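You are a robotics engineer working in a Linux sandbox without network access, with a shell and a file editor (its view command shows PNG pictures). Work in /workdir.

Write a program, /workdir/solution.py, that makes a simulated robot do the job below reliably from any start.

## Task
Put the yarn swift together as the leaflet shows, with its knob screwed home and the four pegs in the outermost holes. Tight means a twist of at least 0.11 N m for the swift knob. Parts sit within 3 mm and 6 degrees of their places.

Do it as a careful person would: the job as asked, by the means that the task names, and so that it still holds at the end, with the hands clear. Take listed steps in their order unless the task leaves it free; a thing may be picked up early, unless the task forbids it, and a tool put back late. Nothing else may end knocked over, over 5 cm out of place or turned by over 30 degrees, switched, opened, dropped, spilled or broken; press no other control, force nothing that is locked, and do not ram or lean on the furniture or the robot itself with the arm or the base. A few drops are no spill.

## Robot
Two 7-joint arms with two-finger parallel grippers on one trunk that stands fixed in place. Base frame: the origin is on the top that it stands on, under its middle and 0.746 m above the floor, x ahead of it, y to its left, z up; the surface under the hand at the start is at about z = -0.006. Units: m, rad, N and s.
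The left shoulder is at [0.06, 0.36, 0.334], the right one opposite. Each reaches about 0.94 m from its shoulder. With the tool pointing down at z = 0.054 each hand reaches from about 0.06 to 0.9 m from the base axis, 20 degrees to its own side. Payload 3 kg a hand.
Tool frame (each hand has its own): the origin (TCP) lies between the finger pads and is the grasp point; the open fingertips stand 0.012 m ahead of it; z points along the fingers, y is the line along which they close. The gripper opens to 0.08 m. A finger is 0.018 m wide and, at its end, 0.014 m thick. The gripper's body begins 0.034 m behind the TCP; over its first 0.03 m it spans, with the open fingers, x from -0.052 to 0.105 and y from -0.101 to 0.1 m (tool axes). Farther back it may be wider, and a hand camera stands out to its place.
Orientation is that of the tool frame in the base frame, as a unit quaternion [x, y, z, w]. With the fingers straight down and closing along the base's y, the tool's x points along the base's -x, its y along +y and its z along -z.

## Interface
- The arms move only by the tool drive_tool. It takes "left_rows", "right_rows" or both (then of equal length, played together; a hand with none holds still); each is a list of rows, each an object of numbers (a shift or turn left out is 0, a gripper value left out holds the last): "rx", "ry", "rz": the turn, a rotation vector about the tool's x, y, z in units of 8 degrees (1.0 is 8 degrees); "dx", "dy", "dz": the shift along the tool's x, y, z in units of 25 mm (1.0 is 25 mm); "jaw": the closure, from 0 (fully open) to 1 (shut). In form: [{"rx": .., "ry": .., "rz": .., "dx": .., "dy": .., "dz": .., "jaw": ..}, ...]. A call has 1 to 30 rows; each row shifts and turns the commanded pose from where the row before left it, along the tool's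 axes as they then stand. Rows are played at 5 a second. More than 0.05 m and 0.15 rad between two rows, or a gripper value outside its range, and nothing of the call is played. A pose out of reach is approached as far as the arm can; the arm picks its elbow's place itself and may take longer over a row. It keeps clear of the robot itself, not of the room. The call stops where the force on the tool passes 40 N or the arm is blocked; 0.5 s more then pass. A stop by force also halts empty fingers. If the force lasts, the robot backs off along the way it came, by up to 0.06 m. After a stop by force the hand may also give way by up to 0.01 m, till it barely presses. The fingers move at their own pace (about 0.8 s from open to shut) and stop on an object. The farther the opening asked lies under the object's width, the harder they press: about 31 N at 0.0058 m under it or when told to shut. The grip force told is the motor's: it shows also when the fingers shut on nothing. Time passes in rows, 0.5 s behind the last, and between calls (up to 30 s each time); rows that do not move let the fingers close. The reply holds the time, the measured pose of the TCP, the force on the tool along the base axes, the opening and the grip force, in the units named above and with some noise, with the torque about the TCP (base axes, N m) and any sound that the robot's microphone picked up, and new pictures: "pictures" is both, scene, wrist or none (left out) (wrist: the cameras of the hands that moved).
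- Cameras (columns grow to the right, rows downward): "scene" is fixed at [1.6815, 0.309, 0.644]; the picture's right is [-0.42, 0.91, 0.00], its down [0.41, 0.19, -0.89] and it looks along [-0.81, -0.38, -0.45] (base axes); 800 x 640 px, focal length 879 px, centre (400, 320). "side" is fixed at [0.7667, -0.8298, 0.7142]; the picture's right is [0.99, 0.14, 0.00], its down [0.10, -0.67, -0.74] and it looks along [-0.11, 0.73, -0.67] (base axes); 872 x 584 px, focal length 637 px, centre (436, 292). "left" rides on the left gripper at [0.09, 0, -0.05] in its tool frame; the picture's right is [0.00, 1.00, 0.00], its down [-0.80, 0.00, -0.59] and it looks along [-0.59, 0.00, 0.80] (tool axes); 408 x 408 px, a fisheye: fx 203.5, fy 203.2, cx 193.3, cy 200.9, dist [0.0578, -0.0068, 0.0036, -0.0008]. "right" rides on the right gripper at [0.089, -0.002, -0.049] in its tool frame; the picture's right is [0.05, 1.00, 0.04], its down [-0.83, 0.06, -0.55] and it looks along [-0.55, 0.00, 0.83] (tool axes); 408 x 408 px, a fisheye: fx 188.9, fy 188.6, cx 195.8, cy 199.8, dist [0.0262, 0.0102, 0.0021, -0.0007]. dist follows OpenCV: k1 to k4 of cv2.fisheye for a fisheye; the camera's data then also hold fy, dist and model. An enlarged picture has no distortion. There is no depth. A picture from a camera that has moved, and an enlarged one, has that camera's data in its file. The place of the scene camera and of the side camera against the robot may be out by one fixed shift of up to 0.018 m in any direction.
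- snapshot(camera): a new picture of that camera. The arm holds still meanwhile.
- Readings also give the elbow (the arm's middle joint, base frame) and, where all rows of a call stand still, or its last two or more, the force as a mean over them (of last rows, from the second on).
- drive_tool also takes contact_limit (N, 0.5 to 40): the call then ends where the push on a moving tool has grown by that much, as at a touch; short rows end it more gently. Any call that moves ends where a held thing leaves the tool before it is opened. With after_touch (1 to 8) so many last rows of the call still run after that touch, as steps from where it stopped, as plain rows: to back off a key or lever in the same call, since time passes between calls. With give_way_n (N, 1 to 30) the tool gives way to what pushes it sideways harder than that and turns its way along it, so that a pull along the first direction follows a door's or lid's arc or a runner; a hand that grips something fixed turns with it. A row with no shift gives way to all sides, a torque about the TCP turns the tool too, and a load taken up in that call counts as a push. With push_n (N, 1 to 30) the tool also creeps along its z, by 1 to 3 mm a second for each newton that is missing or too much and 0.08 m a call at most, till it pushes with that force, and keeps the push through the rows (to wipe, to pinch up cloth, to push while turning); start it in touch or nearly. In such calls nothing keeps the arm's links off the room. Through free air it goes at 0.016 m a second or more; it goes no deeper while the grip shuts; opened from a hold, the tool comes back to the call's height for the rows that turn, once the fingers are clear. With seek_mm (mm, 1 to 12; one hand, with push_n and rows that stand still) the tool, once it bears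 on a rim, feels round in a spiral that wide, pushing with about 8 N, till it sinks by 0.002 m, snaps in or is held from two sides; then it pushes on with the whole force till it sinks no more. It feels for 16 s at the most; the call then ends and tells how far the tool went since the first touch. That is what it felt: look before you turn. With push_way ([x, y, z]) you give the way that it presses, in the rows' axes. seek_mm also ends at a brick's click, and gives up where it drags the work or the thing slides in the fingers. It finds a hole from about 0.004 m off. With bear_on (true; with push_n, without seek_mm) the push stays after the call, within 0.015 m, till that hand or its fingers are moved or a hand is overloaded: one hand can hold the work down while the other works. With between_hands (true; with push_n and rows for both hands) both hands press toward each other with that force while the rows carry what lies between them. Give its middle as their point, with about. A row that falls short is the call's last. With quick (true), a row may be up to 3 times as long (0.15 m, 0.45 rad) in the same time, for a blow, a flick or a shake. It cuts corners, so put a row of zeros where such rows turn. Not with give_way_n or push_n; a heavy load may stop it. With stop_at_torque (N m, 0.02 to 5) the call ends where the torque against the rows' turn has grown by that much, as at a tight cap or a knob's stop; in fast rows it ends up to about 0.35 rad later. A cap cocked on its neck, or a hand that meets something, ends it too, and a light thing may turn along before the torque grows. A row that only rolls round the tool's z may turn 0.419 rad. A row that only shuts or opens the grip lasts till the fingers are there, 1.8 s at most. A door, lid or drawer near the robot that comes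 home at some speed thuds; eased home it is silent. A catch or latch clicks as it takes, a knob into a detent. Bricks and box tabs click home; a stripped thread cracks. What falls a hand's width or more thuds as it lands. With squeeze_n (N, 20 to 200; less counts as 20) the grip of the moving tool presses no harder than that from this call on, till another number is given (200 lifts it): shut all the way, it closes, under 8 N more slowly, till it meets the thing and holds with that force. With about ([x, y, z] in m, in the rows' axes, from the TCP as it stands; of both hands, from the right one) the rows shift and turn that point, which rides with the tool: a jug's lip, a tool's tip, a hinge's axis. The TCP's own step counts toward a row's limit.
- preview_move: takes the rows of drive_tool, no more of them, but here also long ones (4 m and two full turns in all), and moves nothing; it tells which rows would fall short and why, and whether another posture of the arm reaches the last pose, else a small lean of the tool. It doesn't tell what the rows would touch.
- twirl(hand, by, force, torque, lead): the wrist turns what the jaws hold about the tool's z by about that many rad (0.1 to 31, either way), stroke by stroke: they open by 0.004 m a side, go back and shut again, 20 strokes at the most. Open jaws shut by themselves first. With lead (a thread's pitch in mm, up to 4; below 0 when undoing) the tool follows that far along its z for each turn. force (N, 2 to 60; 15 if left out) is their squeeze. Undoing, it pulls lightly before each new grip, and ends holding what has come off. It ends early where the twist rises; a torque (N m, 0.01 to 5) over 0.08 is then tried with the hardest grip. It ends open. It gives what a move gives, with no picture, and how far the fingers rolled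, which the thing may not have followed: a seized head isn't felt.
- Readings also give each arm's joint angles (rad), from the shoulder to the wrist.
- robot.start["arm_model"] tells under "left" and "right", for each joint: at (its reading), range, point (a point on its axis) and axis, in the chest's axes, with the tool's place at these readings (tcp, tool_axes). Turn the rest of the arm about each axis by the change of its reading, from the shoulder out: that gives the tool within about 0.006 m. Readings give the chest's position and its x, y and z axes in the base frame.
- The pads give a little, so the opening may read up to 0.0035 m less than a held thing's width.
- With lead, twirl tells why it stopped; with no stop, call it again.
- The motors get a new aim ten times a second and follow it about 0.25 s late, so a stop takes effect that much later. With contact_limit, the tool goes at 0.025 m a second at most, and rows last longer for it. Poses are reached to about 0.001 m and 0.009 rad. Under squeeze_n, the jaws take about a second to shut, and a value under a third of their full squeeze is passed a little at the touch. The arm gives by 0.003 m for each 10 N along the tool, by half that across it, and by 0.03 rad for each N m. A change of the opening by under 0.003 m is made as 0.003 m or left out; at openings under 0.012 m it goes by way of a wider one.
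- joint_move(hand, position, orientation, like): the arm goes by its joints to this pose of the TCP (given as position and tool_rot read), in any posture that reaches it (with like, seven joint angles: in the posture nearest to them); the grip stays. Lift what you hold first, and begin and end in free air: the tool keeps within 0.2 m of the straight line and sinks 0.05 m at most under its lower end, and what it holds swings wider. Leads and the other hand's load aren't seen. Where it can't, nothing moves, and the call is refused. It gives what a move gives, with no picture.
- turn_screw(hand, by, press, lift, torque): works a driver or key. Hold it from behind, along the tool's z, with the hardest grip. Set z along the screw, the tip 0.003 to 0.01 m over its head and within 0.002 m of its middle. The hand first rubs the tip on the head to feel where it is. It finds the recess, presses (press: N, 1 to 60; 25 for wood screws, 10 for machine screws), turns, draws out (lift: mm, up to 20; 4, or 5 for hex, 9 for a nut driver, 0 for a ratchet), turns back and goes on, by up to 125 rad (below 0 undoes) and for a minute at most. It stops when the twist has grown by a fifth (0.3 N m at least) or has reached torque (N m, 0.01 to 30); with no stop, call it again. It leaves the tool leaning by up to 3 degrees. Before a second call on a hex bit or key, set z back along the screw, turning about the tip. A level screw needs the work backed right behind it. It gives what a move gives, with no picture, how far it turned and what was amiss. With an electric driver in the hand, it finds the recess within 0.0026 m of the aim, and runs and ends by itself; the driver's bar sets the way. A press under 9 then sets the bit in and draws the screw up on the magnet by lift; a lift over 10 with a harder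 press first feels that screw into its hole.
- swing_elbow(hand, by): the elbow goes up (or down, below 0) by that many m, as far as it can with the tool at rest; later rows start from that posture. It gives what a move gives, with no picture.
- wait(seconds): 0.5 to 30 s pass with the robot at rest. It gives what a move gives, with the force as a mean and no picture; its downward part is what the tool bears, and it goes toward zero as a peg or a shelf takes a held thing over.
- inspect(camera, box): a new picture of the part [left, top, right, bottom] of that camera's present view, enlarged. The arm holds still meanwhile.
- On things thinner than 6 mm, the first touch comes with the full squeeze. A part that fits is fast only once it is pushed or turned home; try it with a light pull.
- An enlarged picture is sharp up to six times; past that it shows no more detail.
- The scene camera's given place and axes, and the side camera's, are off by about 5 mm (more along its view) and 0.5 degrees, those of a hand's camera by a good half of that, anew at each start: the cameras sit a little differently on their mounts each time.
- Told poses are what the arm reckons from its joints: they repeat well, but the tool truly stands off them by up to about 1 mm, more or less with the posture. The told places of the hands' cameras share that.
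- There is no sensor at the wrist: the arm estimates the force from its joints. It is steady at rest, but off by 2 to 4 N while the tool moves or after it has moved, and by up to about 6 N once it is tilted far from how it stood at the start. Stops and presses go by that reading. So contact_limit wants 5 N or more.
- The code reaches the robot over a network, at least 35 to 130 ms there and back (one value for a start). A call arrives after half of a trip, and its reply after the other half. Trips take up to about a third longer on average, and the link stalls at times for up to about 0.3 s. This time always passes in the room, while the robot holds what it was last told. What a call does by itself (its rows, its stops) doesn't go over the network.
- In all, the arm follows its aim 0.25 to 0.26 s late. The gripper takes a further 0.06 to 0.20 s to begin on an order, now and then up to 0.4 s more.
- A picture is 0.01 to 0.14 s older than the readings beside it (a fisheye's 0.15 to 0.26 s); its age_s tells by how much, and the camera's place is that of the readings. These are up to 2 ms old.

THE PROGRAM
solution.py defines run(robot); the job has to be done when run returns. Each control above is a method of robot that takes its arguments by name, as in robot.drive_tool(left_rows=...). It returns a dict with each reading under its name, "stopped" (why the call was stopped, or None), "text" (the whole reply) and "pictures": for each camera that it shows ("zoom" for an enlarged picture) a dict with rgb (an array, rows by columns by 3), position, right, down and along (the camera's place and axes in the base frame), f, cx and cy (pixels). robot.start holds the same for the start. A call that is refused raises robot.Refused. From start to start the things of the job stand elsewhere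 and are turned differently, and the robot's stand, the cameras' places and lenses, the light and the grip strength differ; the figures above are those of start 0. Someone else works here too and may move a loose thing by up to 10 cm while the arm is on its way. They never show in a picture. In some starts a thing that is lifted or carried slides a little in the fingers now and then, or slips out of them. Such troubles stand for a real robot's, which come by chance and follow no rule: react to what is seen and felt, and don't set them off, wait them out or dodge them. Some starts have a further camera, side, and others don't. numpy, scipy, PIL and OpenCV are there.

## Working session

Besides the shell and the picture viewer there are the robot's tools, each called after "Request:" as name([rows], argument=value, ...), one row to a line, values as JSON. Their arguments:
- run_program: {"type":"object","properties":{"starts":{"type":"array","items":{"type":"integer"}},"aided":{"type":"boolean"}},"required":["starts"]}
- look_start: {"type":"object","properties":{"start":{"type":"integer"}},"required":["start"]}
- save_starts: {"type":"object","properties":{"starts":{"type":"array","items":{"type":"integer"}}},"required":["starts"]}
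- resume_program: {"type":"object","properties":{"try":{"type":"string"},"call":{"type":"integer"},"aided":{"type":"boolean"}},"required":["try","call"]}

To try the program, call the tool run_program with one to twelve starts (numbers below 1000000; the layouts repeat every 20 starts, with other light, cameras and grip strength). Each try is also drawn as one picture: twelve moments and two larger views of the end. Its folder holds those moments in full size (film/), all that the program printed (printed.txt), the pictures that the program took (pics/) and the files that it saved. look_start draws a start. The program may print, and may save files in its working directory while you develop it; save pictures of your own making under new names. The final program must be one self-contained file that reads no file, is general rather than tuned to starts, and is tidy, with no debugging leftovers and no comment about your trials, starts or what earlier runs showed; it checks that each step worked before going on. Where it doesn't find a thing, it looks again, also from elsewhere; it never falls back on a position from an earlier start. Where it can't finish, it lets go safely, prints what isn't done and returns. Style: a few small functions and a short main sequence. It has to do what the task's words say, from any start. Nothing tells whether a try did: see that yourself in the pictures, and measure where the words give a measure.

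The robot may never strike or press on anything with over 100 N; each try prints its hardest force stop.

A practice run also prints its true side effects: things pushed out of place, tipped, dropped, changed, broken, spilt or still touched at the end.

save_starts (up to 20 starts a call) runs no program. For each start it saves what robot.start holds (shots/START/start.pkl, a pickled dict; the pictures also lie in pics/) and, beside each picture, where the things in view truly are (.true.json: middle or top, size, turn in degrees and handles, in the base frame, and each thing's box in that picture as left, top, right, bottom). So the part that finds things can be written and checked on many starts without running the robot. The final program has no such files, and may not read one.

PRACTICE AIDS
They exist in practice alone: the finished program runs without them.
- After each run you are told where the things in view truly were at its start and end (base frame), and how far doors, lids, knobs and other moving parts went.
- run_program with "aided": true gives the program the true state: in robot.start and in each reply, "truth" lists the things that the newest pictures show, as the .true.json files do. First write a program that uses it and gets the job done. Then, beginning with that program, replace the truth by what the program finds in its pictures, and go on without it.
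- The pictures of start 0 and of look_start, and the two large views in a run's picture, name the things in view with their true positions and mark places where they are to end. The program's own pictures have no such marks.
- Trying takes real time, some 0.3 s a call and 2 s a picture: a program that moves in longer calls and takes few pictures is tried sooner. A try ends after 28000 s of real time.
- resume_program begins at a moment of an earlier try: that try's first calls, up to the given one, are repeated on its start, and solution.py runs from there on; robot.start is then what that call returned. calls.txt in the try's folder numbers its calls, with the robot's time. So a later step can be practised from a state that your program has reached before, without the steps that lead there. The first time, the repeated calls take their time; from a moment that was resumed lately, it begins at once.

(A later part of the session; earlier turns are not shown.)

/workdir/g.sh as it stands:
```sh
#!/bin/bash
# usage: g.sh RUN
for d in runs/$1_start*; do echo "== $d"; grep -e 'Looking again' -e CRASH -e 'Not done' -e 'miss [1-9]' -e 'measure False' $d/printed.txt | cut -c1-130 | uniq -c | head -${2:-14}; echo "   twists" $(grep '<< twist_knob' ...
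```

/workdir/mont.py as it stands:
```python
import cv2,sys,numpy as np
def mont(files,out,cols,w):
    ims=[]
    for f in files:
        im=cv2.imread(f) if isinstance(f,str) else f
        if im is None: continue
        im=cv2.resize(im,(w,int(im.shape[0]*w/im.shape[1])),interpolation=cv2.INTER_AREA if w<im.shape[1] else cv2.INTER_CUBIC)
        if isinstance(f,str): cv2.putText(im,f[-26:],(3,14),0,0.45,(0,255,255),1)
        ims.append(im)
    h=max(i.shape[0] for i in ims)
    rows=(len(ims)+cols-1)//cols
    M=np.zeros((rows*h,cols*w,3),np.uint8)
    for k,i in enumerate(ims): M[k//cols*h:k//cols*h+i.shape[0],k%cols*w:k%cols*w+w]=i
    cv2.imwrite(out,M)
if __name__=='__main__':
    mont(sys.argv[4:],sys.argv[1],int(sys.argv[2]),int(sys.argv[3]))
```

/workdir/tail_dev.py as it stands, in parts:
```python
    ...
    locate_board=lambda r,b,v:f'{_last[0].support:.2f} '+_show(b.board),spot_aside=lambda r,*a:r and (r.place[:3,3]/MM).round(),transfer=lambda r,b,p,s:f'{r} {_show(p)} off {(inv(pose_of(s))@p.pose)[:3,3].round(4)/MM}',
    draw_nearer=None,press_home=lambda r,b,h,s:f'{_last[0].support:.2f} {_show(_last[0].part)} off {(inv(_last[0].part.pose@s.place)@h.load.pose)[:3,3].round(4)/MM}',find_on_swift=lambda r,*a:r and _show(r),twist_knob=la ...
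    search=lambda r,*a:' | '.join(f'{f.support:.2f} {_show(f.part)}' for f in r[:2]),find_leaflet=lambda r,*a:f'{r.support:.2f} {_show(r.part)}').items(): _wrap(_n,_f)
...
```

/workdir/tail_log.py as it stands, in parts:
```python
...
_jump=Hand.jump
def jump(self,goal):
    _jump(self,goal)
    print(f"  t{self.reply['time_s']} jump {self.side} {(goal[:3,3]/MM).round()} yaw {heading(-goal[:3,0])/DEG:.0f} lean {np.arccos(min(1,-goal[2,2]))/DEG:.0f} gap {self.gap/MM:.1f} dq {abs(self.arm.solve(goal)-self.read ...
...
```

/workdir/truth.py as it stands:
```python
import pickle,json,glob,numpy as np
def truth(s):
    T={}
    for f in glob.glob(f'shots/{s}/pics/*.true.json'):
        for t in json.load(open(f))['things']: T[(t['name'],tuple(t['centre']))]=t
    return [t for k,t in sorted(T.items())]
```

```bash
cd /workdir && sed -i 's/^def jump(self,goal):/def jump(self,goal,*a):/; s/    _jump(self,goal)$/    _jump(self,goal,*a)/' tail_log.py && sed -i "s/    draw_nearer=None,press_home/    draw_nearer=None,move_swift=None,review_swift=None,put_back=None,way_to_uncover=lambda r,*a:r,press_home/" tail_log.py && cat lib.py build.py && python build.py && (python t12.py 0 1 2 3 4 5 6 7 8 9 > o1.txt 2>&1 & python t12.py 10 11 12 13 14 15 16 18 19 > o2.txt 2>&1; wait); cat o1.txt o2.txt
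```

```text
import glob,pickle,time,sys
for _f in sorted(glob.glob('/workdir/src/*.py')): exec(compile(open(_f).read(),_f,'exec'))
from mont import mont
from truth import truth
np.set_printoptions(suppress=True,linewidth=200)
def draw(parts,view,k=2,camera=None,im=None,col=(255,255,0),others=()):
    if im is None: im=cv2.resize(view.picture['rgb'][...,::-1],None,fx=k,fy=k,interpolation=cv2.INTER_CUBIC)
    camera=view.camera if camera is None else camera
    for part in parts:
        P=part.point(part.shape.points[part.outline(camera[:3,3],[*view.blockers,*others])])
        uv,ok=project(view.picture,camera,P)
        for u in uv[ok]: cv2.circle(im,tuple((((u+.5)*k-.5)*16).astype(int).tolist()),20,col,-1,cv2.LINE_AA,4)
    return im
KINDS={'spindle foot':FOOT,'cross foot':CROSS,'turned spacer':SPACER,'nylon ring':RING,'swift knob':KNOB,'skein peg':PEG}
def true_part(t,scale):
    k=KINDS.get(t['name'])
    if t['name']=='swift arm': k=LOWER_ARM if t['tilt']<90 else UPPER_ARM
    if k is None: return None
    return Part(k,shift(t['centre'])@turn(Z*t['yaw']*DEG)@shift(-k.shape.bounds.mean(0)*scale*MM),scale)
def true_parts(T):
    sc=[t['size'][0]/0.8 for t in T if 'board' in t['name']][0]
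    return [p for p in (true_part(t,sc) for t in T) if p]
def show(p): return f"{p.kind.name} pos {(p.pose[:3,3]/MM).round(1)} tilt {(p.pose[:2,2]/DEG).round(1)} yaw {heading(p.pose[:3,0])/DEG:.1f} sc {p.scale:.4f}"
def load_survey(s):
    d=pickle.load(open(sorted(glob.glob(f'runs/01[01]_start{s}/survey.pkl'))[-1],'rb'))
    mk=lambda p,t,m,side: View(p,t,m,[Part(Kind('hand',Solid(hand_boxes(0.08))),t)])
    return [mk(*v) for v in d['views']],[mk(*v) for v in d['whole']],d['board'],d['start']
import glob,sys
def source(): return ''.join(open(f).read() for f in sorted(glob.glob('/workdir/src/*.py')))
if __name__=='__main__':
    s=source()
    for t in sys.argv[1:]: s+='\n\n'+open(t).read()
    open('/workdir/solution.py','w').write(s)
    compile(s,'solution.py','exec'); print(len(s.splitlines()),'lines')
1814 lines
0 >KN r1.9 p15|cr l2.3 x83|sp r2.6 p15|lo r2.1 x49|up r3.4 x49 p15|ri r3.6|kn r2.6|pe l1.2|pe r1.2|pe l1.1|pe l0.9 30
1 DRAW|the upper arm had to be drawn nearer|>UP l7.9 x128 p30|>KN r1.8 p15|cr r2.5 x63 p15|sp r2.9 p15|lo r1.5 x49|up l3.0 x49 p15|ri r2.9|kn r1.2|pe r1.3|pe r1.8 p15|pe l1.1|pe l0.9 30
2 >KN r1.4|cr l2.1 x68|sp r2.9 p15|lo r1.7 x49|up r2.3 x49 p15|ri r4.0 p30|kn r1.3|pe l1.3|pe r1.2|pe l0.9|pe l0.8 29
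3 >KN r1.4|cr l2.4 x69|sp r2.9 p15|lo r1.7 x49 p15|up l1.7 x49|ri r4.7 p15|kn r1.8|pe l1.3|pe r1.1|pe r1.3 p15|pe l0.9 39
4 >KN r3.4 p15|cr l2.4 x67|sp r2.5|lo r1.9 x48 p15|up r3.0 x86 p15|ri r3.0|kn r1.3|pe l1.1|pe r1.3 p15|pe l1.2|pe l0.8 26
5 >UP r2.3 x50 p15|>KN l1.5 p15|cr r2.8 x64|sp r2.9 p30|lo r1.7 x50|up l1.6 x50|ri r4.0 p15|kn l1.4|pe l1.2|pe r1.5 p15|pe l1.1|pe l0.8 28
6 >KN r1.5|cr l2.2 x68|sp r2.9 p15|lo r1.5 x49|up r2.4 x49 p15|ri r3.9 p30|kn r1.5|pe r1.3|pe r1.3 p15|pe l1.2 p15|pe l1.0 27
7 >KN l1.5|cr r3.8 x85 p15|sp r3.0 p15|lo r1.7 x50|up r2.9 x50 p15|ri r3.7 p15|kn l2.8|pe l1.1|pe r1.3|pe l1.2|pe l0.8 27
8 cr l2.5 x69|sp r3.2 p30|lo r1.7 x49|up l2.6 x49 p15|ri l2.9|kn l1.4|pe l1.2|pe r1.3 p15|pe l1.3 p15|pe l0.9 30
9 >UP r4.8 x47 p15|>KN r1.4|cr l2.4 x80|sp r2.7 p15|lo r3.0 x47|up r2.5 x30|ri r4.8 p15|kn r5.0|pe l1.2|pe r1.3|pe l1.3|pe l0.8 30
10 >UP r2.7 x47 p15|>KN r1.8 p15|cr l2.3 x81|sp r2.7 p15|lo r1.6 x47|up r2.4 x47 p15|ri r4.1 p30|kn r1.5|pe l1.3|pe r1.2|pe l0.9|pe l0.9 34
11 >UP r4.5 x121|>KN r1.4 p15|cr l4.4 x59|sp r2.3|lo r2.0 x46|up r2.0 x46|ri l6.5|kn l1.2|pe r1.2|pe r1.4 p15|pe l1.1|pe l0.9 33
12 cr l2.9 x66|sp r2.6 p15|lo r1.7 x47|up r2.3 x47 p15|ri r3.0|kn r5.3|pe l1.2|pe r1.3|pe l1.2|pe l0.9 29
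13 >UP r3.5 x67 p15|>KN r1.7 p15|cr r4.0 x81 p15|sp l2.5|lo r1.7 x48|up l1.8 x48|ri r3.1|kn l1.1|pe l1.2|pe l1.2 p15|pe l1.3|pe l0.9 37
14 >LO r1.4 x30|>UP r3.6 x46|>KN l2.1|cr r3.9 x79 p15|sp l2.2|lo r2.9 x46|up r2.0 x46|ri r4.9 p15|kn l3.0|pe l1.3|pe r1.3|pe l1.0|pe l0.9 36
15 >UP r3.9 x31 p15|>KN r1.7 p15|cr l2.5 x68|sp r2.8 p15|lo r1.7 x49|up r2.7 x68 p15|ri l3.0|kn r2.0|pe l1.3|pe r1.3|pe l1.2|pe l0.9 28
16 cr l2.4 x67|sp r2.6 p15|lo r1.7 x48|up r3.5 x67|ri r4.0 p30|kn r1.7|pe r1.2|pe r1.3 p15|pe l1.2|pe l0.9 29
18 >SP r1.0|cr l2.4 x81|sp r2.5 p15|lo r2.1 x66|up r2.3 x47 p15|ri r4.7 p15|kn r3.7|pe r1.3|pe r1.2|pe l1.3 p15|pe l1.0 29
19 >KN r1.4|cr l2.4 x80|sp r2.4 p15|lo r2.7 x66 p15|up r2.5 x30|ri r3.2|kn r3.0|pe l1.3 p15|pe r1.3|pe l0.9|pe l0.9 32
```

```bash
cd /workdir && cp -r src src_027 && python build.py tail_log.py tail_dev.py
```

```text
1893 lines
```

Request:
run_program(starts=[101,103,105,109,110,100,108,115,116,118,119,114], aided=true)

```text
start 101: the program ran to its end; ended at 1118 s after 728 calls; force stops 0; side effects: none; picture: runs/028_start101/film.png
truly, at the start (base frame, m): cross foot middle [0.527, -0.37, 0.004], turned 77.0 degrees; turned spacer middle [0.754, -0.308, 0.02], turned -99.0 degrees; swift arm middle [0.824, -0.385, 0.009], turned -103.0 degrees; swift arm middle [0.907, 0.101, 0.009], turned -91.0 degrees; nylon ring middle [0.706, -0.355, 0.004], turned 56.0 degrees; skein peg middle [0.671, 0.112, 0.049], turned 88.0 degrees; skein peg middle [0.705, 0.156, 0.051], turned -54.0 degrees; skein peg middle [0.714, 0.199, 0.051], turned 78.0 degrees; skein peg middle [0.7, 0.248, 0.049], turned -28.0 degrees; swift knob middle [0.808, -0.023, 0.012], turned 155.0 degrees; yarn swift leaflet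 middle [0.392, -0.115, 0.125], turned 88.0 degrees; spindle foot middle [0.733, -0.096, 0.05], turned 78.0 degrees; green project board middle [0.767, -0.103, 0.005], turned 78.0 degrees
truly, at the end (base frame, m): cross foot middle [0.734, -0.096, 0.012], turned -14.0 degrees; turned spacer middle [0.734, -0.096, 0.044], turned -147.0 degrees; swift arm middle [0.734, -0.096, 0.072], turned -105.0 degrees; swift arm middle [0.733, -0.096, 0.072], turned -15.0 degrees; nylon ring middle [0.734, -0.096, 0.085], turned 68.0 degrees; skein peg middle [0.695, -0.239, 0.114], turned 129.0 degrees; skein peg middle [0.876, -0.135, 0.114], turned -120.0 degrees; skein peg middle [0.591, -0.057, 0.114], turned 45.0 degrees; skein peg middle [0.772, 0.047, 0.114], turned -48.0 degrees; swift knob middle [0.734, -0.096, 0.102], turned 78.0 degrees; teal t-shirt middle [0.297, 0.384, 0.02], its own corners (two of the hem, then the upper outer ends) [[0.355, 0.353, -0.006], [0.344, 0.445, -0.006], [0.32, 0.477, -0.006], [0.323, 0.295, -0.006]], the middle of its top edge [0.203, 0.425, -0.006], 20% lying open
truly, parts that move: pink mailer right front ear turns from 90 (shut) to 0 (open) degrees: -0 at the start, -0 to -0 on the way, -0 at the end; pink mailer front wall turns from 90 (shut) to 0 (open) degrees: -0 at the start, -0 to -0 on the way, -0 at the end

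start 103: the program ran to its end; ended at 1003 s after 631 calls; force stops 0; side effects: none; picture: runs/028_start103/film.png
truly, at the start (base frame, m): cross foot middle [0.356, -0.204, 0.011], turned 45.0 degrees; turned spacer middle [0.584, -0.349, 0.019], turned 52.0 degrees; swift arm middle [0.504, -0.389, 0.008], turned -112.0 degrees; swift arm middle [0.726, -0.024, 0.008], turned -115.0 degrees; nylon ring middle [0.384, -0.461, 0.003], turned 42.0 degrees; skein peg middle [0.548, 0.077, 0.049], turned 59.0 degrees; skein peg middle [0.57, 0.115, 0.049], turned 7.0 degrees; skein peg middle [0.593, 0.153, 0.049], turned 177.0 degrees; skein peg middle [0.615, 0.191, 0.049], turned -70.0 degrees; swift knob middle [0.61, -0.076, 0.01], turned 109.0 degrees; spindle foot middle [0.515, -0.132, 0.049], turned 59.0 degrees; green project board middle [0.545, -0.149, 0.004], turned 59.0 degrees; yarn swift leaflet middle [0.227, 0.046, 0.124], turned 64.0 degrees
truly, at the end (base frame, m): cross foot middle [0.517, -0.131, 0.011], turned 146.0 degrees; turned spacer middle [0.517, -0.131, 0.042], turned -142.0 degrees; swift arm middle [0.517, -0.131, 0.071], turned 54.0 degrees; swift arm middle [0.517, -0.132, 0.071], turned 144.0 degrees; nylon ring middle [0.517, -0.131, 0.083], turned 128.0 degrees; skein peg middle [0.603, -0.011, 0.112], turned 54.0 degrees; skein peg middle [0.636, -0.218, 0.112], turned 10.0 degrees; skein peg middle [0.397, -0.046, 0.112], turned 157.0 degrees; skein peg middle [0.43, -0.25, 0.112], turned -61.0 degrees; swift knob middle [0.517, -0.131, 0.1], turned 5.0 degrees; teal t-shirt middle [0.258, 0.464, 0.019], its own corners (two of the hem, then the upper outer ends) [[0.302, 0.416, -0.007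], [0.322, 0.506, -0.007], [0.31, 0.545, -0.008], [0.253, 0.371, -0.008]], the middle of its top edge [0.183, 0.533, -0.007], 20% lying open

start 105: the program ran to its end; ended at 1112 s after 654 calls; force stops 0; side effects: none; picture: runs/028_start105/film.png
truly, at the start (base frame, m): cross foot middle [0.508, -0.013, 0.01], turned -171.0 degrees; turned spacer middle [0.584, -0.399, 0.019], turned -175.0 degrees; swift arm middle [0.572, -0.318, 0.008], turned -129.0 degrees; swift arm middle [0.838, 0.015, 0.008], turned -129.0 degrees; nylon ring middle [0.431, -0.362, 0.003], turned 114.0 degrees; skein peg middle [0.689, 0.128, 0.05], turned 7.0 degrees; skein peg middle [0.699, 0.182, 0.048], turned 3.0 degrees; skein peg middle [0.744, 0.198, 0.05], turned -152.0 degrees; skein peg middle [0.75, 0.244, 0.048], turned 26.0 degrees; swift knob middle [0.812, 0.067, 0.01], turned 118.0 degrees; spindle foot middle [0.628, -0.078, 0.049], turned 52.0 degrees; green project board middle [0.656, -0.1, 0.004], turned 52.0 degrees; yarn swift leaflet middle [0.3, 0.061, 0.124], turned 52.0 degrees
truly, at the end (base frame, m): cross foot middle [0.626, -0.079, 0.011], turned -43.0 degrees; turned spacer middle [0.626, -0.079, 0.043], turned 0.0 degrees; swift arm middle [0.626, -0.079, 0.072], turned -134.0 degrees; swift arm middle [0.626, -0.079, 0.071], turned 137.0 degrees; nylon ring middle [0.626, -0.079, 0.084], turned -178.0 degrees; skein peg middle [0.523, -0.187, 0.114], turned -12.0 degrees; skein peg middle [0.734, -0.181, 0.114], turned 74.0 degrees; skein peg middle [0.517, 0.025, 0.114], turned -127.0 degrees; skein peg middle [0.729, 0.03, 0.114], turned 7.0 degrees; swift knob middle [0.626, -0.079, 0.101], turned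 59.0 degrees; teal t-shirt middle [0.451, 0.546, 0.019], its own corners (two of the hem, then the upper outer ends) [[0.489, 0.493, -0.007], [0.521, 0.579, -0.007], [0.514, 0.619, -0.008], [0.435, 0.454, -0.008]], the middle of its top edge [0.386, 0.624, -0.007], 20% lying open

start 109: the program ran to its end; ended at 973 s after 618 calls; force stops 0; side effects: none; picture: runs/028_start109/film.png
truly, at the start (base frame, m): cross foot middle [0.329, -0.194, 0.008], turned -152.0 degrees; turned spacer middle [0.42, -0.341, 0.019], turned -160.0 degrees; swift arm middle [0.639, -0.323, 0.008], turned -125.0 degrees; swift arm middle [0.841, -0.007, 0.008], turned -135.0 degrees; nylon ring middle [0.447, -0.38, 0.004], turned 4.0 degrees; skein peg middle [0.68, 0.091, 0.048], turned -137.0 degrees; skein peg middle [0.708, 0.122, 0.048], turned -107.0 degrees; skein peg middle [0.736, 0.154, 0.048], turned -26.0 degrees; skein peg middle [0.746, 0.204, 0.046], turned -84.0 degrees; swift knob middle [0.731, -0.044, 0.011], turned -12.0 degrees; teal t-shirt middle [0.468, 0.533, 0.02], its own corners (two of the hem, then the upper outer ends) [[0.503, 0.478, -0.006], [0.539, 0.563, -0.006], [0.535, 0.603, -0.007], [0.447, 0.443, -0.007]], the middle of its top edge [0.407, 0.615, -0.006], 20% lying open
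truly, at the end (base frame, m): cross foot middle [0.615, -0.102, 0.011], turned -46.0 degrees; turned spacer middle [0.615, -0.102, 0.041], turned -156.0 degrees; swift arm middle [0.615, -0.103, 0.069], turned -137.0 degrees; swift arm middle [0.615, -0.103, 0.069], turned 133.0 degrees; nylon ring middle [0.615, -0.103, 0.081], turned 101.0 degrees; skein peg middle [0.71, -0.207, 0.108], turned -129.0 degrees; skein peg middle [0.519, 0.001, 0.108], turned -51.0 degrees; skein peg middle [0.718, -0.007, 0.108], turned -49.0 degrees; skein peg middle [0.511, -0.198, 0.108], turned -89.0 degrees; swift knob middle [0.615, -0.102, 0.097], turned -173.0 degrees; teal t-shirt middle [0.468, 0.533, 0.02], its own corners (two of the hem, then the upper outer ends) [[0.503, 0.478, -0.006], [0.539, 0.563, -0.006], [0.535, 0.603, -0.007], [0.447, 0.443, -0.007]], the middle of its top edge [0.407, 0.615, -0.006], 20% lying open

start 110: the program ran to its end; ended at 1031 s after 597 calls; force stops 0; side effects: none; picture: runs/028_start110/film.png
truly, at the start (base frame, m): cross foot middle [0.357, -0.241, 0.011], turned -158.0 degrees; turned spacer middle [0.502, -0.378, 0.02], turned 91.0 degrees; swift arm middle [0.659, -0.325, 0.01], turned 46.0 degrees; swift arm middle [0.839, -0.064, 0.01], turned -135.0 degrees; nylon ring middle [0.429, -0.454, 0.005], turned 31.0 degrees; skein peg middle [0.694, 0.05, 0.05], turned 47.0 degrees; skein peg middle [0.723, 0.082, 0.05], turned 48.0 degrees; skein peg middle [0.751, 0.114, 0.05], turned 61.0 degrees; skein peg middle [0.78, 0.146, 0.05], turned 55.0 degrees; swift knob middle [0.748, 0.002, 0.012], turned -117.0 degrees; spindle foot middle [0.624, -0.142, 0.049], turned 48.0 degrees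; yarn swift leaflet middle [0.339, 0.033, 0.126], turned 47.0 degrees; green project board middle [0.649, -0.164, 0.006], turned 48.0 degrees
truly, at the end (base frame, m): cross foot middle [0.626, -0.142, 0.013], turned -45.0 degrees; turned spacer middle [0.626, -0.143, 0.043], turned -78.0 degrees; swift arm middle [0.626, -0.143, 0.07], turned 43.0 degrees; swift arm middle [0.626, -0.143, 0.07], turned 133.0 degrees; nylon ring middle [0.626, -0.143, 0.083], turned 88.0 degrees; skein peg middle [0.724, -0.247, 0.111], turned 57.0 degrees; skein peg middle [0.528, -0.039, 0.111], turned 43.0 degrees; skein peg middle [0.523, -0.24, 0.111], turned 97.0 degrees; skein peg middle [0.73, -0.045, 0.111], turned 37.0 degrees; swift knob middle [0.626, -0.142, 0.099], turned -16.0 degrees; teal t-shirt middle [0.486, 0.493, 0.021], its own corners (two of the hem, then the upper outer ends) [[0.52, 0.438, -0.005], [0.557, 0.522, -0.005], [0.553, 0.562, -0.005], [0.464, 0.403, -0.005]], the middle of its top edge [0.425, 0.575, -0.005], 20% lying open

start 100: the program ran to its end; ended at 1183 s after 723 calls; force stops 0; side effects: none; picture: runs/028_start100/film.png
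truly, at the start (base frame, m): cross foot middle [0.447, -0.185, 0.013], turned -129.0 degrees; turned spacer middle [0.733, -0.275, 0.021], turned -34.0 degrees; swift arm middle [0.564, -0.368, 0.01], turned -124.0 degrees; swift arm middle [0.863, -0.031, 0.01], turned -132.0 degrees; nylon ring middle [0.545, -0.32, 0.005], turned 88.0 degrees; skein peg middle [0.692, 0.08, 0.051], turned -75.0 degrees; skein peg middle [0.721, 0.113, 0.051], turned -178.0 degrees; skein peg middle [0.734, 0.168, 0.049], turned 22.0 degrees; skein peg middle [0.777, 0.18, 0.051], turned 50.0 degrees; swift knob middle [0.846, -0.138, 0.013], turned 166.0 degrees; teal t-shirt middle [0.47, 0.511, 0.021], its own corners (two of the hem, then the upper outer ends) [[0.506, 0.457, -0.005], [0.541, 0.542, -0.005], [0.535, 0.582, -0.005], [0.451, 0.42, -0.005]], the middle of its top edge [0.408, 0.592, -0.005], 20% lying open; spindle foot middle [0.627, -0.119, 0.051], turned 50.0 degrees; green project board middle [0.653, -0.141, 0.006], turned 50.0 degrees
truly, at the end (base frame, m): cross foot middle [0.628, -0.12, 0.013], turned 140.0 degrees; turned spacer middle [0.628, -0.12, 0.044], turned -37.0 degrees; swift arm middle [0.629, -0.12, 0.072], turned -132.0 degrees; swift arm middle [0.629, -0.12, 0.072], turned 140.0 degrees; nylon ring middle [0.628, -0.12, 0.085], turned 176.0 degrees; skein peg middle [0.532, -0.229, 0.113], turned -89.0 degrees; skein peg middle [0.517, -0.027, 0.114], turned 153.0 degrees; skein peg middle [0.741, -0.213, 0.113], turned -82.0 degrees; skein peg middle [0.725, -0.011, 0.113], turned 3.0 degrees; swift knob middle [0.628, -0.12, 0.101], turned 23.0 degrees; teal t-shirt middle [0.47, 0.511, 0.021], its own corners (two of the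 hem, then the upper outer ends) [[0.506, 0.457, -0.005], [0.541, 0.542, -0.005], [0.535, 0.582, -0.005], [0.451, 0.42, -0.005]], the middle of its top edge [0.408, 0.592, -0.005], 20% lying open

start 108: the program ran to its end; ended at 994 s after 593 calls; force stops 0; side effects: none; picture: runs/028_start108/film.png
truly, at the start (base frame, m): cross foot middle [0.332, -0.103, 0.012], turned 23.0 degrees; turned spacer middle [0.307, -0.31, 0.02], turned -101.0 degrees; swift arm middle [0.644, -0.207, 0.009], turned -127.0 degrees; swift arm middle [0.776, 0.043, 0.009], turned -136.0 degrees; nylon ring middle [0.508, -0.275, 0.004], turned 47.0 degrees; skein peg middle [0.604, 0.155, 0.051], turned -77.0 degrees; skein peg middle [0.616, 0.209, 0.049], turned 148.0 degrees; skein peg middle [0.662, 0.223, 0.051], turned -139.0 degrees; skein peg middle [0.666, 0.265, 0.049], turned 152.0 degrees; swift knob middle [0.726, 0.082, 0.012], turned 147.0 degrees; teal t-shirt middle [0.383, 0.584, 0.02], its own corners (two of the hem, then the upper outer ends) [[0.419, 0.53, -0.006], [0.454, 0.615, -0.006], [0.448, 0.655, -0.007], [0.363, 0.493, -0.007]], the middle of its top edge [0.321, 0.665, -0.006], 20% lying open; spindle foot middle [0.537, -0.046, 0.05], turned 50.0 degrees; green project board middle [0.563, -0.068, 0.005], turned 50.0 degrees
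truly, at the end (base frame, m): cross foot middle [0.536, -0.044, 0.012], turned 139.0 degrees; turned spacer middle [0.536, -0.044, 0.044], turned 23.0 degrees; swift arm middle [0.537, -0.044, 0.072], turned -133.0 degrees; swift arm middle [0.536, -0.044, 0.072], turned -43.0 degrees; nylon ring middle [0.536, -0.044, 0.085], turned -150.0 degrees; skein peg middle [0.436, -0.153, 0.114], turned -77.0 degrees; skein peg middle [0.645, -0.145, 0.114], turned 41.0 degrees; skein peg middle [0.428, 0.056, 0.114], turned -144.0 degrees; skein peg middle [0.637, 0.064, 0.114], turned 134.0 degrees; swift knob middle [0.536, -0.044, 0.102], turned -95.0 degrees; teal t-shirt middle [0.383, 0.584, 0.02], its own corners (two of the hem, then the upper outer ends) [[0.419, 0.53, -0.006], [0.454, 0.615, -0.006], [0.448, 0.655, -0.007], [0.363, 0.493, -0.007]], the middle of its top edge [0.321, 0.665, -0.006], 20% lying open

start 115: the program ran to its end; ended at 1037 s after 586 calls; force stops 0; side effects: none; picture: runs/028_start115/film.png
truly, at the start (base frame, m): cross foot middle [0.467, -0.126, 0.018], turned -138.0 degrees; turned spacer middle [0.693, -0.286, 0.026], turned -14.0 degrees; swift arm middle [0.619, -0.289, 0.015], turned -126.0 degrees; swift arm middle [0.827, 0.033, 0.015], turned 49.0 degrees; nylon ring middle [0.469, -0.28, 0.01], turned 1.0 degrees; skein peg middle [0.662, 0.143, 0.056], turned 140.0 degrees; skein peg middle [0.685, 0.18, 0.056], turned 107.0 degrees; skein peg middle [0.681, 0.224, 0.054], turned -108.0 degrees; skein peg middle [0.707, 0.26, 0.054], turned 131.0 degrees; swift knob middle [0.806, -0.086, 0.017], turned 12.0 degrees; yarn swift leaflet middle [0.303, 0.052, 0.131], turned 61.0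 degrees; spindle foot middle [0.626, -0.063, 0.055], turned 58.0 degrees; green project board middle [0.655, -0.081, 0.011], turned 58.0 degrees
truly, at the end (base frame, m): cross foot middle [0.628, -0.065, 0.018], turned 148.0 degrees; turned spacer middle [0.628, -0.066, 0.049], turned 166.0 degrees; swift arm middle [0.628, -0.066, 0.077], turned -123.0 degrees; swift arm middle [0.628, -0.066, 0.077], turned 147.0 degrees; nylon ring middle [0.628, -0.066, 0.09], turned 39.0 degrees; skein peg middle [0.749, -0.146, 0.118], turned 139.0 degrees; skein peg middle [0.506, 0.014, 0.118], turned 92.0 degrees; skein peg middle [0.707, 0.057, 0.118], turned -108.0 degrees; skein peg middle [0.548, -0.188, 0.118], turned 161.0 degrees; swift knob middle [0.628, -0.066, 0.106], turned -124.0 degrees; teal t-shirt middle [0.38, 0.538, 0.026], its own corners (two of the hem, then the upper outer ends) [[0.424, 0.489, 0.0], [0.445, 0.579, 0.0], [0.434, 0.617, 0.0], [0.374, 0.445, 0.0]], the middle of its top edge [0.306, 0.608, 0.0], 20% lying open

start 116: the program ran to its end; ended at 1010 s after 583 calls; force stops 0; side effects: none; picture: runs/028_start116/film.png
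truly, at the start (base frame, m): cross foot middle [0.458, -0.211, 0.013], turned 97.0 degrees; turned spacer middle [0.42, -0.449, 0.021], turned -137.0 degrees; swift arm middle [0.66, -0.298, 0.01], turned -148.0 degrees; swift arm middle [0.845, -0.06, 0.01], turned 49.0 degrees; nylon ring middle [0.428, -0.366, 0.006], turned -58.0 degrees; skein peg middle [0.68, 0.06, 0.05], turned 140.0 degrees; skein peg middle [0.684, 0.104, 0.048], turned -96.0 degrees; skein peg middle [0.731, 0.129, 0.05], turned 50.0 degrees; skein peg middle [0.756, 0.164, 0.05], turned 54.0 degrees; swift knob middle [0.816, -0.16, 0.013], turned 131.0 degrees; spindle foot middle [0.629, -0.138, 0.05], turned 54.0 degrees; green project board middle [0.656, -0.158, 0.007], turned 54.0 degrees; yarn swift leaflet middle [0.306, 0.004, 0.127], turned 56.0 degrees
truly, at the end (base frame, m): cross foot middle [0.629, -0.139, 0.013], turned 144.0 degrees; turned spacer middle [0.629, -0.139, 0.044], turned -63.0 degrees; swift arm middle [0.628, -0.139, 0.071], turned -127.0 degrees; swift arm middle [0.628, -0.139, 0.071], turned 142.0 degrees; nylon ring middle [0.629, -0.139, 0.084], turned -89.0 degrees; skein peg middle [0.542, -0.253, 0.112], turned 109.0 degrees; skein peg middle [0.741, -0.227, 0.112], turned -100.0 degrees; skein peg middle [0.515, -0.052, 0.112], turned 91.0 degrees; skein peg middle [0.716, -0.026, 0.112], turned 50.0 degrees; swift knob middle [0.629, -0.139, 0.1], turned 71.0 degrees; teal t-shirt middle [0.428, 0.48, 0.022], its own corners (two of the hem, then the upper outer ends) [[0.469, 0.428, -0.004], [0.497, 0.515, -0.004], [0.488, 0.555, -0.005], [0.416, 0.387, -0.005]], the middle of its top edge [0.361, 0.555, -0.004], 20% lying open

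start 118: the program ran to its end; ended at 972 s after 894 calls; force stops 0; side effects: none; picture: runs/028_start118/film.png
truly, at the start (base frame, m): cross foot middle [0.439, -0.126, 0.014], turned 7.0 degrees; turned spacer middle [0.668, -0.276, 0.024], turned -145.0 degrees; swift arm middle [0.727, -0.359, 0.005], turned 40.0 degrees; swift arm middle [0.85, -0.097, 0.013], turned -124.0 degrees; nylon ring middle [0.439, -0.477, 0.008], turned 168.0 degrees; skein peg middle [0.693, 0.025, 0.053], turned 57.0 degrees; skein peg middle [0.723, 0.055, 0.053], turned 29.0 degrees; skein peg middle [0.753, 0.086, 0.053], turned -72.0 degrees; skein peg middle [0.783, 0.116, 0.053], turned 93.0 degrees; swift knob middle [0.74, -0.105, 0.015], turned -1.0 degrees; yarn swift leaflet middle [0.297, 0.009, 0.13], turned 45.0 degrees; spindle foot middle [0.614, -0.164, 0.053], turned 45.0 degrees; green project board middle [0.637, -0.187, 0.009], turned 45.0 degrees
truly, at the end (base frame, m): cross foot middle [0.612, -0.163, 0.016], turned 135.0 degrees; turned spacer middle [0.612, -0.163, 0.046], turned -100.0 degrees; swift arm middle [0.611, -0.163, 0.074], turned 45.0 degrees; swift arm middle [0.611, -0.163, 0.074], turned -45.0 degrees; nylon ring middle [0.612, -0.164, 0.086], turned 168.0 degrees; skein peg middle [0.693, 0.025, 0.053], turned 57.0 degrees; skein peg middle [0.723, 0.055, 0.053], turned 29.0 degrees; skein peg middle [0.753, 0.086, 0.053], turned -72.0 degrees; skein peg middle [0.783, 0.116, 0.053], turned 93.0 degrees; swift knob middle [0.74, -0.105, 0.015], turned -1.0 degrees; teal t-shirt middle [0.507, 0.478, 0.025], its own corners (two of the hem, then the upper outer ends) [[0.539, 0.42, -0.001], [0.58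, 0.503, -0.001], [0.577, 0.543, -0.002], [0.48, 0.388, -0.002]], the middle of its top edge [0.451, 0.563, -0.001], 20% lying open

start 119: the program ran to its end; ended at 995 s after 566 calls; force stops 0; side effects: none; picture: runs/028_start119/film.png
truly, at the start (base frame, m): cross foot middle [0.406, -0.18, 0.016], turned 11.0 degrees; turned spacer middle [0.716, -0.324, 0.025], turned -13.0 degrees; swift arm middle [0.323, -0.458, 0.015], turned -100.0 degrees; swift arm middle [0.798, -0.141, 0.015], turned -126.0 degrees; nylon ring middle [0.577, -0.488, 0.007], turned -58.0 degrees; skein peg middle [0.642, -0.029, 0.054], turned -43.0 degrees; skein peg middle [0.672, 0.001, 0.054], turned 155.0 degrees; skein peg middle [0.677, 0.043, 0.052], turned -33.0 degrees; skein peg middle [0.73, 0.062, 0.054], turned -38.0 degrees; swift knob middle [0.69, -0.115, 0.017], turned -30.0 degrees; yarn swift leaflet middle [0.247, -0.048, 0.132], turned 46.0 degrees; spindle foot middle [0.566, -0.217, 0.054], turned 46.0 degrees; green project board middle [0.59, -0.239, 0.011], turned 46.0 degrees
truly, at the end (base frame, m): cross foot middle [0.566, -0.217, 0.018], turned 133.0 degrees; turned spacer middle [0.566, -0.217, 0.048], turned -51.0 degrees; swift arm middle [0.566, -0.217, 0.075], turned 41.0 degrees; swift arm middle [0.565, -0.217, 0.075], turned 131.0 degrees; nylon ring middle [0.566, -0.217, 0.087], turned 101.0 degrees; skein peg middle [0.657, -0.323, 0.115], turned -33.0 degrees; skein peg middle [0.473, -0.111, 0.115], turned 149.0 degrees; skein peg middle [0.672, -0.125, 0.115], turned -38.0 degrees; skein peg middle [0.46, -0.309, 0.115], turned -9.0 degrees; swift knob middle [0.566, -0.217, 0.103], turned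 -58.0 degrees; teal t-shirt middle [0.45, 0.423, 0.027], its own corners (two of the hem, then the upper outer ends) [[0.483, 0.367, 0.001], [0.523, 0.449, 0.001], [0.52, 0.49, 0.0], [0.425, 0.334, 0.0]], the middle of its top edge [0.393, 0.508, 0.001], 20% lying open

start 114: the program ran to its end; ended at 1066 s after 656 calls; force stops 0; side effects: none; picture: runs/028_start114/film.png
truly, at the start (base frame, m): cross foot middle [0.394, -0.165, 0.008], turned 75.0 degrees; turned spacer middle [0.448, -0.296, 0.017], turned -131.0 degrees; swift arm middle [0.58, -0.269, 0.007], turned -119.0 degrees; swift arm middle [0.814, -0.008, 0.007], turned -128.0 degrees; nylon ring middle [0.441, -0.404, 0.003], turned -165.0 degrees; skein peg middle [0.675, 0.098, 0.046], turned 53.0 degrees; skein peg middle [0.7, 0.132, 0.046], turned 53.0 degrees; skein peg middle [0.724, 0.165, 0.046], turned 53.0 degrees; skein peg middle [0.749, 0.198, 0.046], turned 47.0 degrees; swift knob middle [0.716, 0.04, 0.01], turned 131.0 degrees; spindle foot middle [0.623, -0.095, 0.046], turned 53.0 degrees; green project board middle [0.649, -0.114, 0.004], turned 53.0 degrees; yarn swift leaflet middle [0.325, 0.053, 0.124], turned 51.0 degrees
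truly, at the end (base frame, m): cross foot middle [0.625, -0.095, 0.01], turned 142.0 degrees; turned spacer middle [0.626, -0.095, 0.04], turned -109.0 degrees; swift arm middle [0.626, -0.096, 0.067], turned -130.0 degrees; swift arm middle [0.626, -0.096, 0.067], turned -40.0 degrees; nylon ring middle [0.625, -0.096, 0.079], turned -65.0 degrees; skein peg middle [0.733, -0.185, 0.106], turned 66.0 degrees; skein peg middle [0.518, -0.007, 0.106], turned 96.0 degrees; skein peg middle [0.715, 0.012, 0.106], turned 49.0 degrees; skein peg middle [0.538, -0.202, 0.106], turned 72.0 degrees; swift knob middle [0.625, -0.095, 0.094], turned 103.0 degrees; teal t-shirt middle [0.428, 0.526, 0.019], its own corners (two of the hem, then the upper outer ends) [[0.467, 0.473, -0.007], [0.497, 0.561, -0.007], [0.488, 0.6, -0.007], [0.414, 0.433, -0.007]], the middle of its top edge [0.361, 0.602, -0.007], 20% lying open
```

```bash
cd /workdir && ./g.sh 028
```

```text
== runs/028_start100
      1 Looking again, as the fingers met something beside the cross foot.
      1   ledge 23 miss 1
   twists 0.09 0.1 0.05 0.13 0.19 0.26 0.31
== runs/028_start101
      1 Looking again, as the spindle foot is not where it was.
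      1 Looking again, as the left camera cannot get there.
      2 Looking again, as the upper arm had to be drawn nearer.
   twists 0.09 0.1 0.17 0.21 0.11 0.68
== runs/028_start103
      1   ledge 24 miss 1
      1   ledge 24 miss 2
      1   ledge 24 miss 3
      1   ledge 24 miss 4
      1   ledge 24 miss 5
      1   ledge 18 miss 1
   twists 0.13 0.13 0.2 0.23 0.48
== runs/028_start105
      1   ledge 18 miss 1
      1 Looking again, as there is no clear way for the left hand.
   twists 0.11 0.13 0.16 0.17 0.5 0.46 0.33
== runs/028_start108
      1 Looking again, as the cross foot slipped out of the fingers.
   twists 0.16 0.2 0.16 0.43 0.45
== runs/028_start109
      1   ledge 0 miss 1
      1   ledge 17 miss 1
   twists 0.1 0.13 0.15 0.17 0.21 0.55 0.5
== runs/028_start110
   twists 0.11 0.12 0.13 0.18 0.19 0.63
== runs/028_start114
      1   #1 measure False 0.14 lower arm [ 581.5 -265.7   13.4] tilt [-0.4  6.1] yaw 66.9 d [ 1.18  2.61 14.67] r [-6.09 -0.12  5.57]
      1 Looking again, as the lower arm is not where it was.
      1   ledge 0 miss 1
   twists 0.12 0.14 0.2 0.19 0.42
== runs/028_start115
      1   ledge 12 miss 1
   twists 0.12 0.14 0.16 0.2 0.23 0.19
== runs/028_start116
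      1   #26 measure False 0.04 upper arm [833.3 -55.9   5.5] tilt [-3.6  0.7] yaw -130.0 d [-12.39   3.58   4.5 ] r [-0.7  -3.57  0.72]
      1 Looking again, as the upper arm is not where it was.
   twists 0.11 0.11 0.18 0.2 0.43
== runs/028_start118
      1   ledge 17 miss 1
      1   ledge 17 miss 2
      1   ledge 9 miss 1
      1   #50 measure False 0.00 knob [ 739.7 -104.3    4.3] tilt [0. 0.] yaw 73.3 d [0. 0. 0.] r [0. 0. 0.]
      1 Looking again, as the knob is not where it was.
      1   #52 measure False 0.00 knob [ 740.1 -104.1    4.5] tilt [-0. -0.] yaw 74.0 d [0. 0. 0.] r [ 0. -0. -0.]
      1 Looking again, as the knob is not where it was.
      1   #54 measure False 0.00 knob [ 740.2 -104.2    4.3] tilt [-0. -0.] yaw 73.8 d [0. 0. 0.] r [-0. -0. -0.]
      1 Looking again, as the knob is not where it was.
      1   #56 measure False 0.00 knob [ 740.3 -104.2    4.3] tilt [-0. -0.] yaw 74.0 d [0. 0. 0.] r [ 0.  0. -0.]
      1 Looking again, as the knob is not where it was.
      1   #57 measure False 0.00 knob [ 739.7 -104.1    4.3] tilt [0. 0.] yaw 69.9 d [0. 0. 0.] r [ 0. -0.  0.]
      1 Looking again, as the knob is not where it was.
      1   #59 measure False 0.00 knob [ 740.1 -104.3    4.4] tilt [-0. -0.] yaw 73.8 d [0. 0. 0.] r [0. 0. 0.]
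   twists
== runs/028_start119
   twists 0.11 0.2 0.15 0.21 0.66
```

```bash
cd /workdir && grep -n -B8 -A3 '#50 measure' runs/028_start118/printed.txt | cut -c1-200; echo; grep -n -B16 -A40 'ledge 24 miss 1' runs/028_start103/printed.txt | cut -c1-200
```

```text
240-  t380.9 drive right True [ 612. -163.  167.] d [-0.04  0.23 -1.  ] r [ 0.12 -0.07 -0.09] F [-0.6  1.7 -1.1] gap 41.0  
241-  #48 measure True 0.83 spindle foot [ 611.7 -162.9    4.2] tilt [0.1 0. ] yaw -134.6 d [ 0.22  0.09 -0.02] r [0.   0.03 0.01]
242-  #49 measure True 0.94 ring [ 611.8 -163.5   82.3] tilt [-0.1 -0.1] yaw 44.9 d [ 0.2   0.1  -0.12] r [-0.03 -0.22 -0.  ]
243-<< transfer True ring [ 611.8 -163.5   82.3] tilt [-0.1 -0.1] yaw 44.9 off [0.4 0.4 0.2] cpu 1.7
244->> transfer knob
245->> approach knob
246-  t384.9 jump right [ 740. -104.  170.] yaw -47 lean 0 gap 41.0 dq 0.01
247-  t385.9 jump right [ 740. -104.   94.] yaw -47 lean 0 gap 41.0 dq 0.01
248:  #50 measure False 0.00 knob [ 739.7 -104.3    4.3] tilt [0. 0.] yaw 73.3 d [0. 0. 0.] r [0. 0. 0.]
249-Looking again, as the knob is not where it was.
250-  t389.1 gap 53.0 -> 53.0 grip 0.1 F [-1.1  0.8  0.1] 
251-  t391.9 drive right True [ 740. -104.  204.] d [-0.52 -0.2  -0.34] r [-0.1   0.04  0.06] F [-0.6  0.4 -1.3] gap 53.0  

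101-  t191.2 jump left [ 405. -156.  170.] yaw -135 lean 0 gap 35.3 dq 0.04
102-  t194.3 jump left [479. -58. 170.] yaw -31 lean 0 gap 35.3 dq 0.01
103-  t195.2 jump left [479. -58. 139.] yaw -31 lean 0 gap 35.3 dq 0.01
104-  #6 measure True 0.94 cross foot [538.3 -93.1 120.6] tilt [ 0.2 -0.1] yaw -30.8 d [0.1  0.02 0.49] r [ 0.01 -0.04  0.03]
105-  #7 measure True 0.92 spindle foot [ 516.6 -133.1   -3.1] tilt [-0. -0.] yaw -120.7 d [ 1.45 -1.3   0.06] r [-0.   -0.    0.15]
106-  t198.1 drive left True [457. -98. 123.] d [ 0.13 -0.12  0.33] r [-0.1  -0.06 -0.17] F [-0.6 -0.2 -1.7] gap 35.3  
107-  ledge 88 miss 0
108-  t199.4 drive left True [457. -98. 106.] d [ 0.33 -0.02  0.43] r [-0.18  0.08 -0.17] F [-1.5 -0.9 -1.2] gap 35.3  
109-  t203.6 drive left True [457. -98.  99.] d [ 0.13 -0.22  0.43] r [-0.18  0.08 -0.17] F [-1.4 -0.6 -0.7] gap 35.3  
110-  #8 measure True 0.95 cross foot [ 516.7 -133.8   81.3] tilt [-0.1  0.1] yaw -30.8 d [ 0.09 -0.3  -0.22] r [ 0.07 -0.14  0.09]
111-  ledge 24 miss 0
112-  t206.3 drive left False [457. -98.  42.] d [ 0.86 -0.43 50.93] r [-0.24 -0.3  -0.05] F [-1.7 -0.2 -2.1] gap 35.3 stopped in row 4 (left hand): the force on the tool changed by as much as was ask
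113-  t210.0 drive left False [457. -98.  35.] d [ 1.16 -0.13 56.03] r [-0.05 -0.48 -0.27] F [-3.1 -0.4  0. ] gap 35.3 stopped in row 15 (left hand): the force on the tool changed by as much as was as
114-  #9 measure True 0.96 cross foot [ 518.5 -133.7   75.7] tilt [-2.6  1.1] yaw -31.0 d [ 0.53 -0.4   2.61] r [-1.01 -2.13  0.  ]
115-  t212.2 drive left True [458. -98.  95.] d [ 1.   1.  -1.1] r [0.17 0.19 0.22] F [-1.6 -0.2 -2.8] gap 35.3  
116-  #10 measure True 0.93 spindle foot [ 517.3 -132.4   -2.2] tilt [-0. -0.] yaw -120.7 d [0.64 0.62 0.93] r [ 0.01  0.   -0.03]
117:  ledge 24 miss 1
118-  t214.6 drive left False [458. -97.  43.] d [ 1.5   0.12 47.71] r [-1.05 -2.53 -0.1 ] F [-1.8 -0.5 -0.8] gap 35.3 stopped in row 2 (left hand): the force on the tool changed by as much as was ask
119-  t217.1 drive left False [458. -97.  36.] d [ 1.    0.22 54.41] r [-1.38 -2.43 -0.1 ] F [-2.8 -1.   0.1] gap 35.3 stopped in row 10 (left hand): the force on the tool changed by as much as was as
120-  #11 measure True 0.95 cross foot [ 518.9 -132.9   75.6] tilt [-2.8  1.4] yaw -30.8 d [ 0.01 -0.23  0.29] r [-0.02 -0.32  0.06]
121-  t219.2 drive left True [459. -97.  94.] d [ 0.1 -0.1  0. ] r [ 0.03  0.11 -0.  ] F [-2.  -0.4 -2.3] gap 35.3  
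122-  #12 measure True 0.94 spindle foot [ 517.1 -132.4   -2.1] tilt [-0. -0.] yaw -120.7 d [-0.13  0.02  0.09] r [ 0.    0.   -0.01]
123-  ledge 24 miss 2
124-  t221.7 drive left False [458. -97.  43.] d [ 0.9  -0.21 47.38] r [-1.31 -2.57 -0.08] F [-1.9 -0.8 -0.8] gap 35.3 stopped in row 3 (left hand): the force on the tool changed by as much as was ask
125-  t224.7 drive left False [458. -97.  36.] d [ 1.   -0.31 53.88] r [-1.54 -2.99  0.03] F [-1.5 -0.2 -0.4] gap 35.3 stopped in row 12 (left hand): the force on the tool changed by as much as was as
126-  #13 measure True 0.94 cross foot [ 519.1 -133.1   75.7] tilt [-3.4  1.6] yaw -30.7 d [ 0.15 -0.02  0.2 ] r [-0.07 -0.44  0.06]
127-  t226.9 drive left True [459. -97.  94.] d [-0.2  0.2 -0.1] r [0.14 0.08 0.  ] F [-1.3 -0.4 -2.6] gap 35.3  
128-  #14 measure True 0.94 spindle foot [ 517.1 -132.5   -2.1] tilt [-0. -0.] yaw -120.7 d [-0.   -0.05  0.05] r [ 0.   -0.   -0.01]
129-  ledge 24 miss 3
130-  t229.3 drive left False [458. -97.  43.] d [ 0.48  0.44 46.74] r [-1.4  -3.13  0.05] F [-1.2  0.  -1.7] gap 35.3 stopped in row 3 (left hand): the force on the tool changed by as much as was ask
131-  t231.5 drive left False [458. -97.  36.] d [ 2.78 -0.46 53.84] r [-1.54 -3.21  0.05] F [-3.1 -0.2  3.3] gap 35.3 stopped in row 8 (left hand): the force on the tool changed by as much as was ask
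132-  #15 measure True 0.94 cross foot [ 520.9 -133.4   75.9] tilt [-3.6  2.1] yaw -30.7 d [ 0.03 -0.11  0.17] r [-0.4  -0.27  0.01]
133-  t233.7 drive left True [460. -98.  94.] d [-0.2  0.7 -3.5] r [ 0.23  0.41 -0.11] F [-2.3 -3.  -1.5] gap 35.3  
134-  #16 measure True 0.94 spindle foot [ 518.2 -132.2   -1.9] tilt [-0. -0.] yaw -120.6 d [1.11 0.3  0.14] r [ 0.   -0.    0.12]
135-  ledge 24 miss 4
136-  t236.1 drive left False [459. -97.  43.] d [ 2.06 -0.03 46.14] r [-1.56 -2.81  0.05] F [-2.5 -1.7 -1.8] gap 35.3 stopped in row 3 (left hand): the force on the tool changed by as much as was ask
137-  t265.6 drive left True [459. -97.  36.] d [-1.14  0.77 -0.06] r [0.35 0.23 0.01] F [ 0.2 -2.  -2.8] gap 35.3  
138-  #17 measure True 0.96 cross foot [ 517.7 -131.7   20.5] tilt [-2.  1.] yaw -30.6 d [ 0.85 -0.36  3.35] r [-1.39 -2.31  0.04]
139-  t267.9 drive left True [459. -97.  40.] d [-1.46  0.55  0.38] r [ 0.36  0.24 -0.15] F [ 0.3 -2.5 -4.3] gap 35.3  
140-  #18 measure True 0.90 spindle foot [ 517.8 -132.    -1.5] tilt [-0.1  0. ] yaw -120.7 d [-0.44  0.2   0.48] r [-0.02 -0.05 -0.05]
141-  ledge 24 miss 5
142-  t270.1 drive left True [458. -97.  43.] d [-1.14  0.94  0.93] r [0.54 0.6  0.13] F [ 0.7 -1.3 -3.2] gap 35.3  
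143-  t274.2 drive left True [458. -97.  36.] d [-1.14  1.54  0.03] r [ 0.42  0.64 -0.12] F [-1.2 -1.7 -2.1] gap 35.3  
144-  #19 measure True 0.93 cross foot [ 516.4 -130.9   17.5] tilt [ 0.5 -0.3] yaw -30.8 d [-0.12 -0.51 -0.07] r [-0.12 -0.06  0.01]
145-  ledge 12 miss 0
146-  t276.4 drive left True [458. -97.  31.] d [-0.65  0.93  0.47] r [ 0.3   0.64 -0.13] F [-1.5 -1.  -1.5] gap 35.3  
147-  t280.7 drive left True [458. -97.  24.] d [-1.35  0.63  0.37] r [ 0.3   0.64 -0.13] F [-1.  -0.4 -2. ] gap 35.3  
148-  #20 measure True 0.91 cross foot [ 516.2 -131.3    6.2] tilt [ 0.6 -0.1] yaw -30.8 d [ 0.08  0.06 -0.01] r [-0.15 -0.01  0.03]
149-  ledge 0 miss 0
150-  t282.9 drive left True [458. -97.  20.] d [-1.34  0.86  0.35] r [ 0.12  0.68 -0.12] F [-1.  -0.3 -1.6] gap 35.3  
151-  t285.0 drive left True [458. -97.  17.] d [-1.64  0.76  1.45] r [ 0.08  0.57 -0.09] F [-0.8 -0.3 -0.6] gap 35.3  
152-  #21 measure True 0.96 cross foot [ 515.8 -131.4   -0.5] tilt [ 0.3 -0. ] yaw -30.8 d [-0.14 -0.1   0.1 ] r [-0.04 -0.15 -0.01]
153-  t287.4 gap 47.3 -> 47.3 grip 0.0 F [-1.1 -0.3  0.1] 
154-  t289.6 drive left True [458. -97. 140.] d [-0.11  0.78  0.64] r [ 0.22  0.52 -0.18] F [-0.4 -1.4 -1.8] gap 47.3  
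155-  #22 measure True 0.93 spindle foot [ 516.5 -131.3   -2.3] tilt [-0.1  0. ] yaw -120.8 d [-1.29  0.67 -0.81] r [-0.01 -0.02 -0.12]
156-  #23 measure True 0.94 cross foot [ 516.6 -131.6   -2.6] tilt [0.1 0. ] yaw -30.7 d [ 0.79 -0.24 -2.06] r [-0.07 -0.28  0.07]
157-<< transfer True cross foot [ 516.6 -131.6   -2.6] tilt [0.1 0. ] yaw -30.7 off [ 0.2 -0.3 -0.3] cpu 4.3
```

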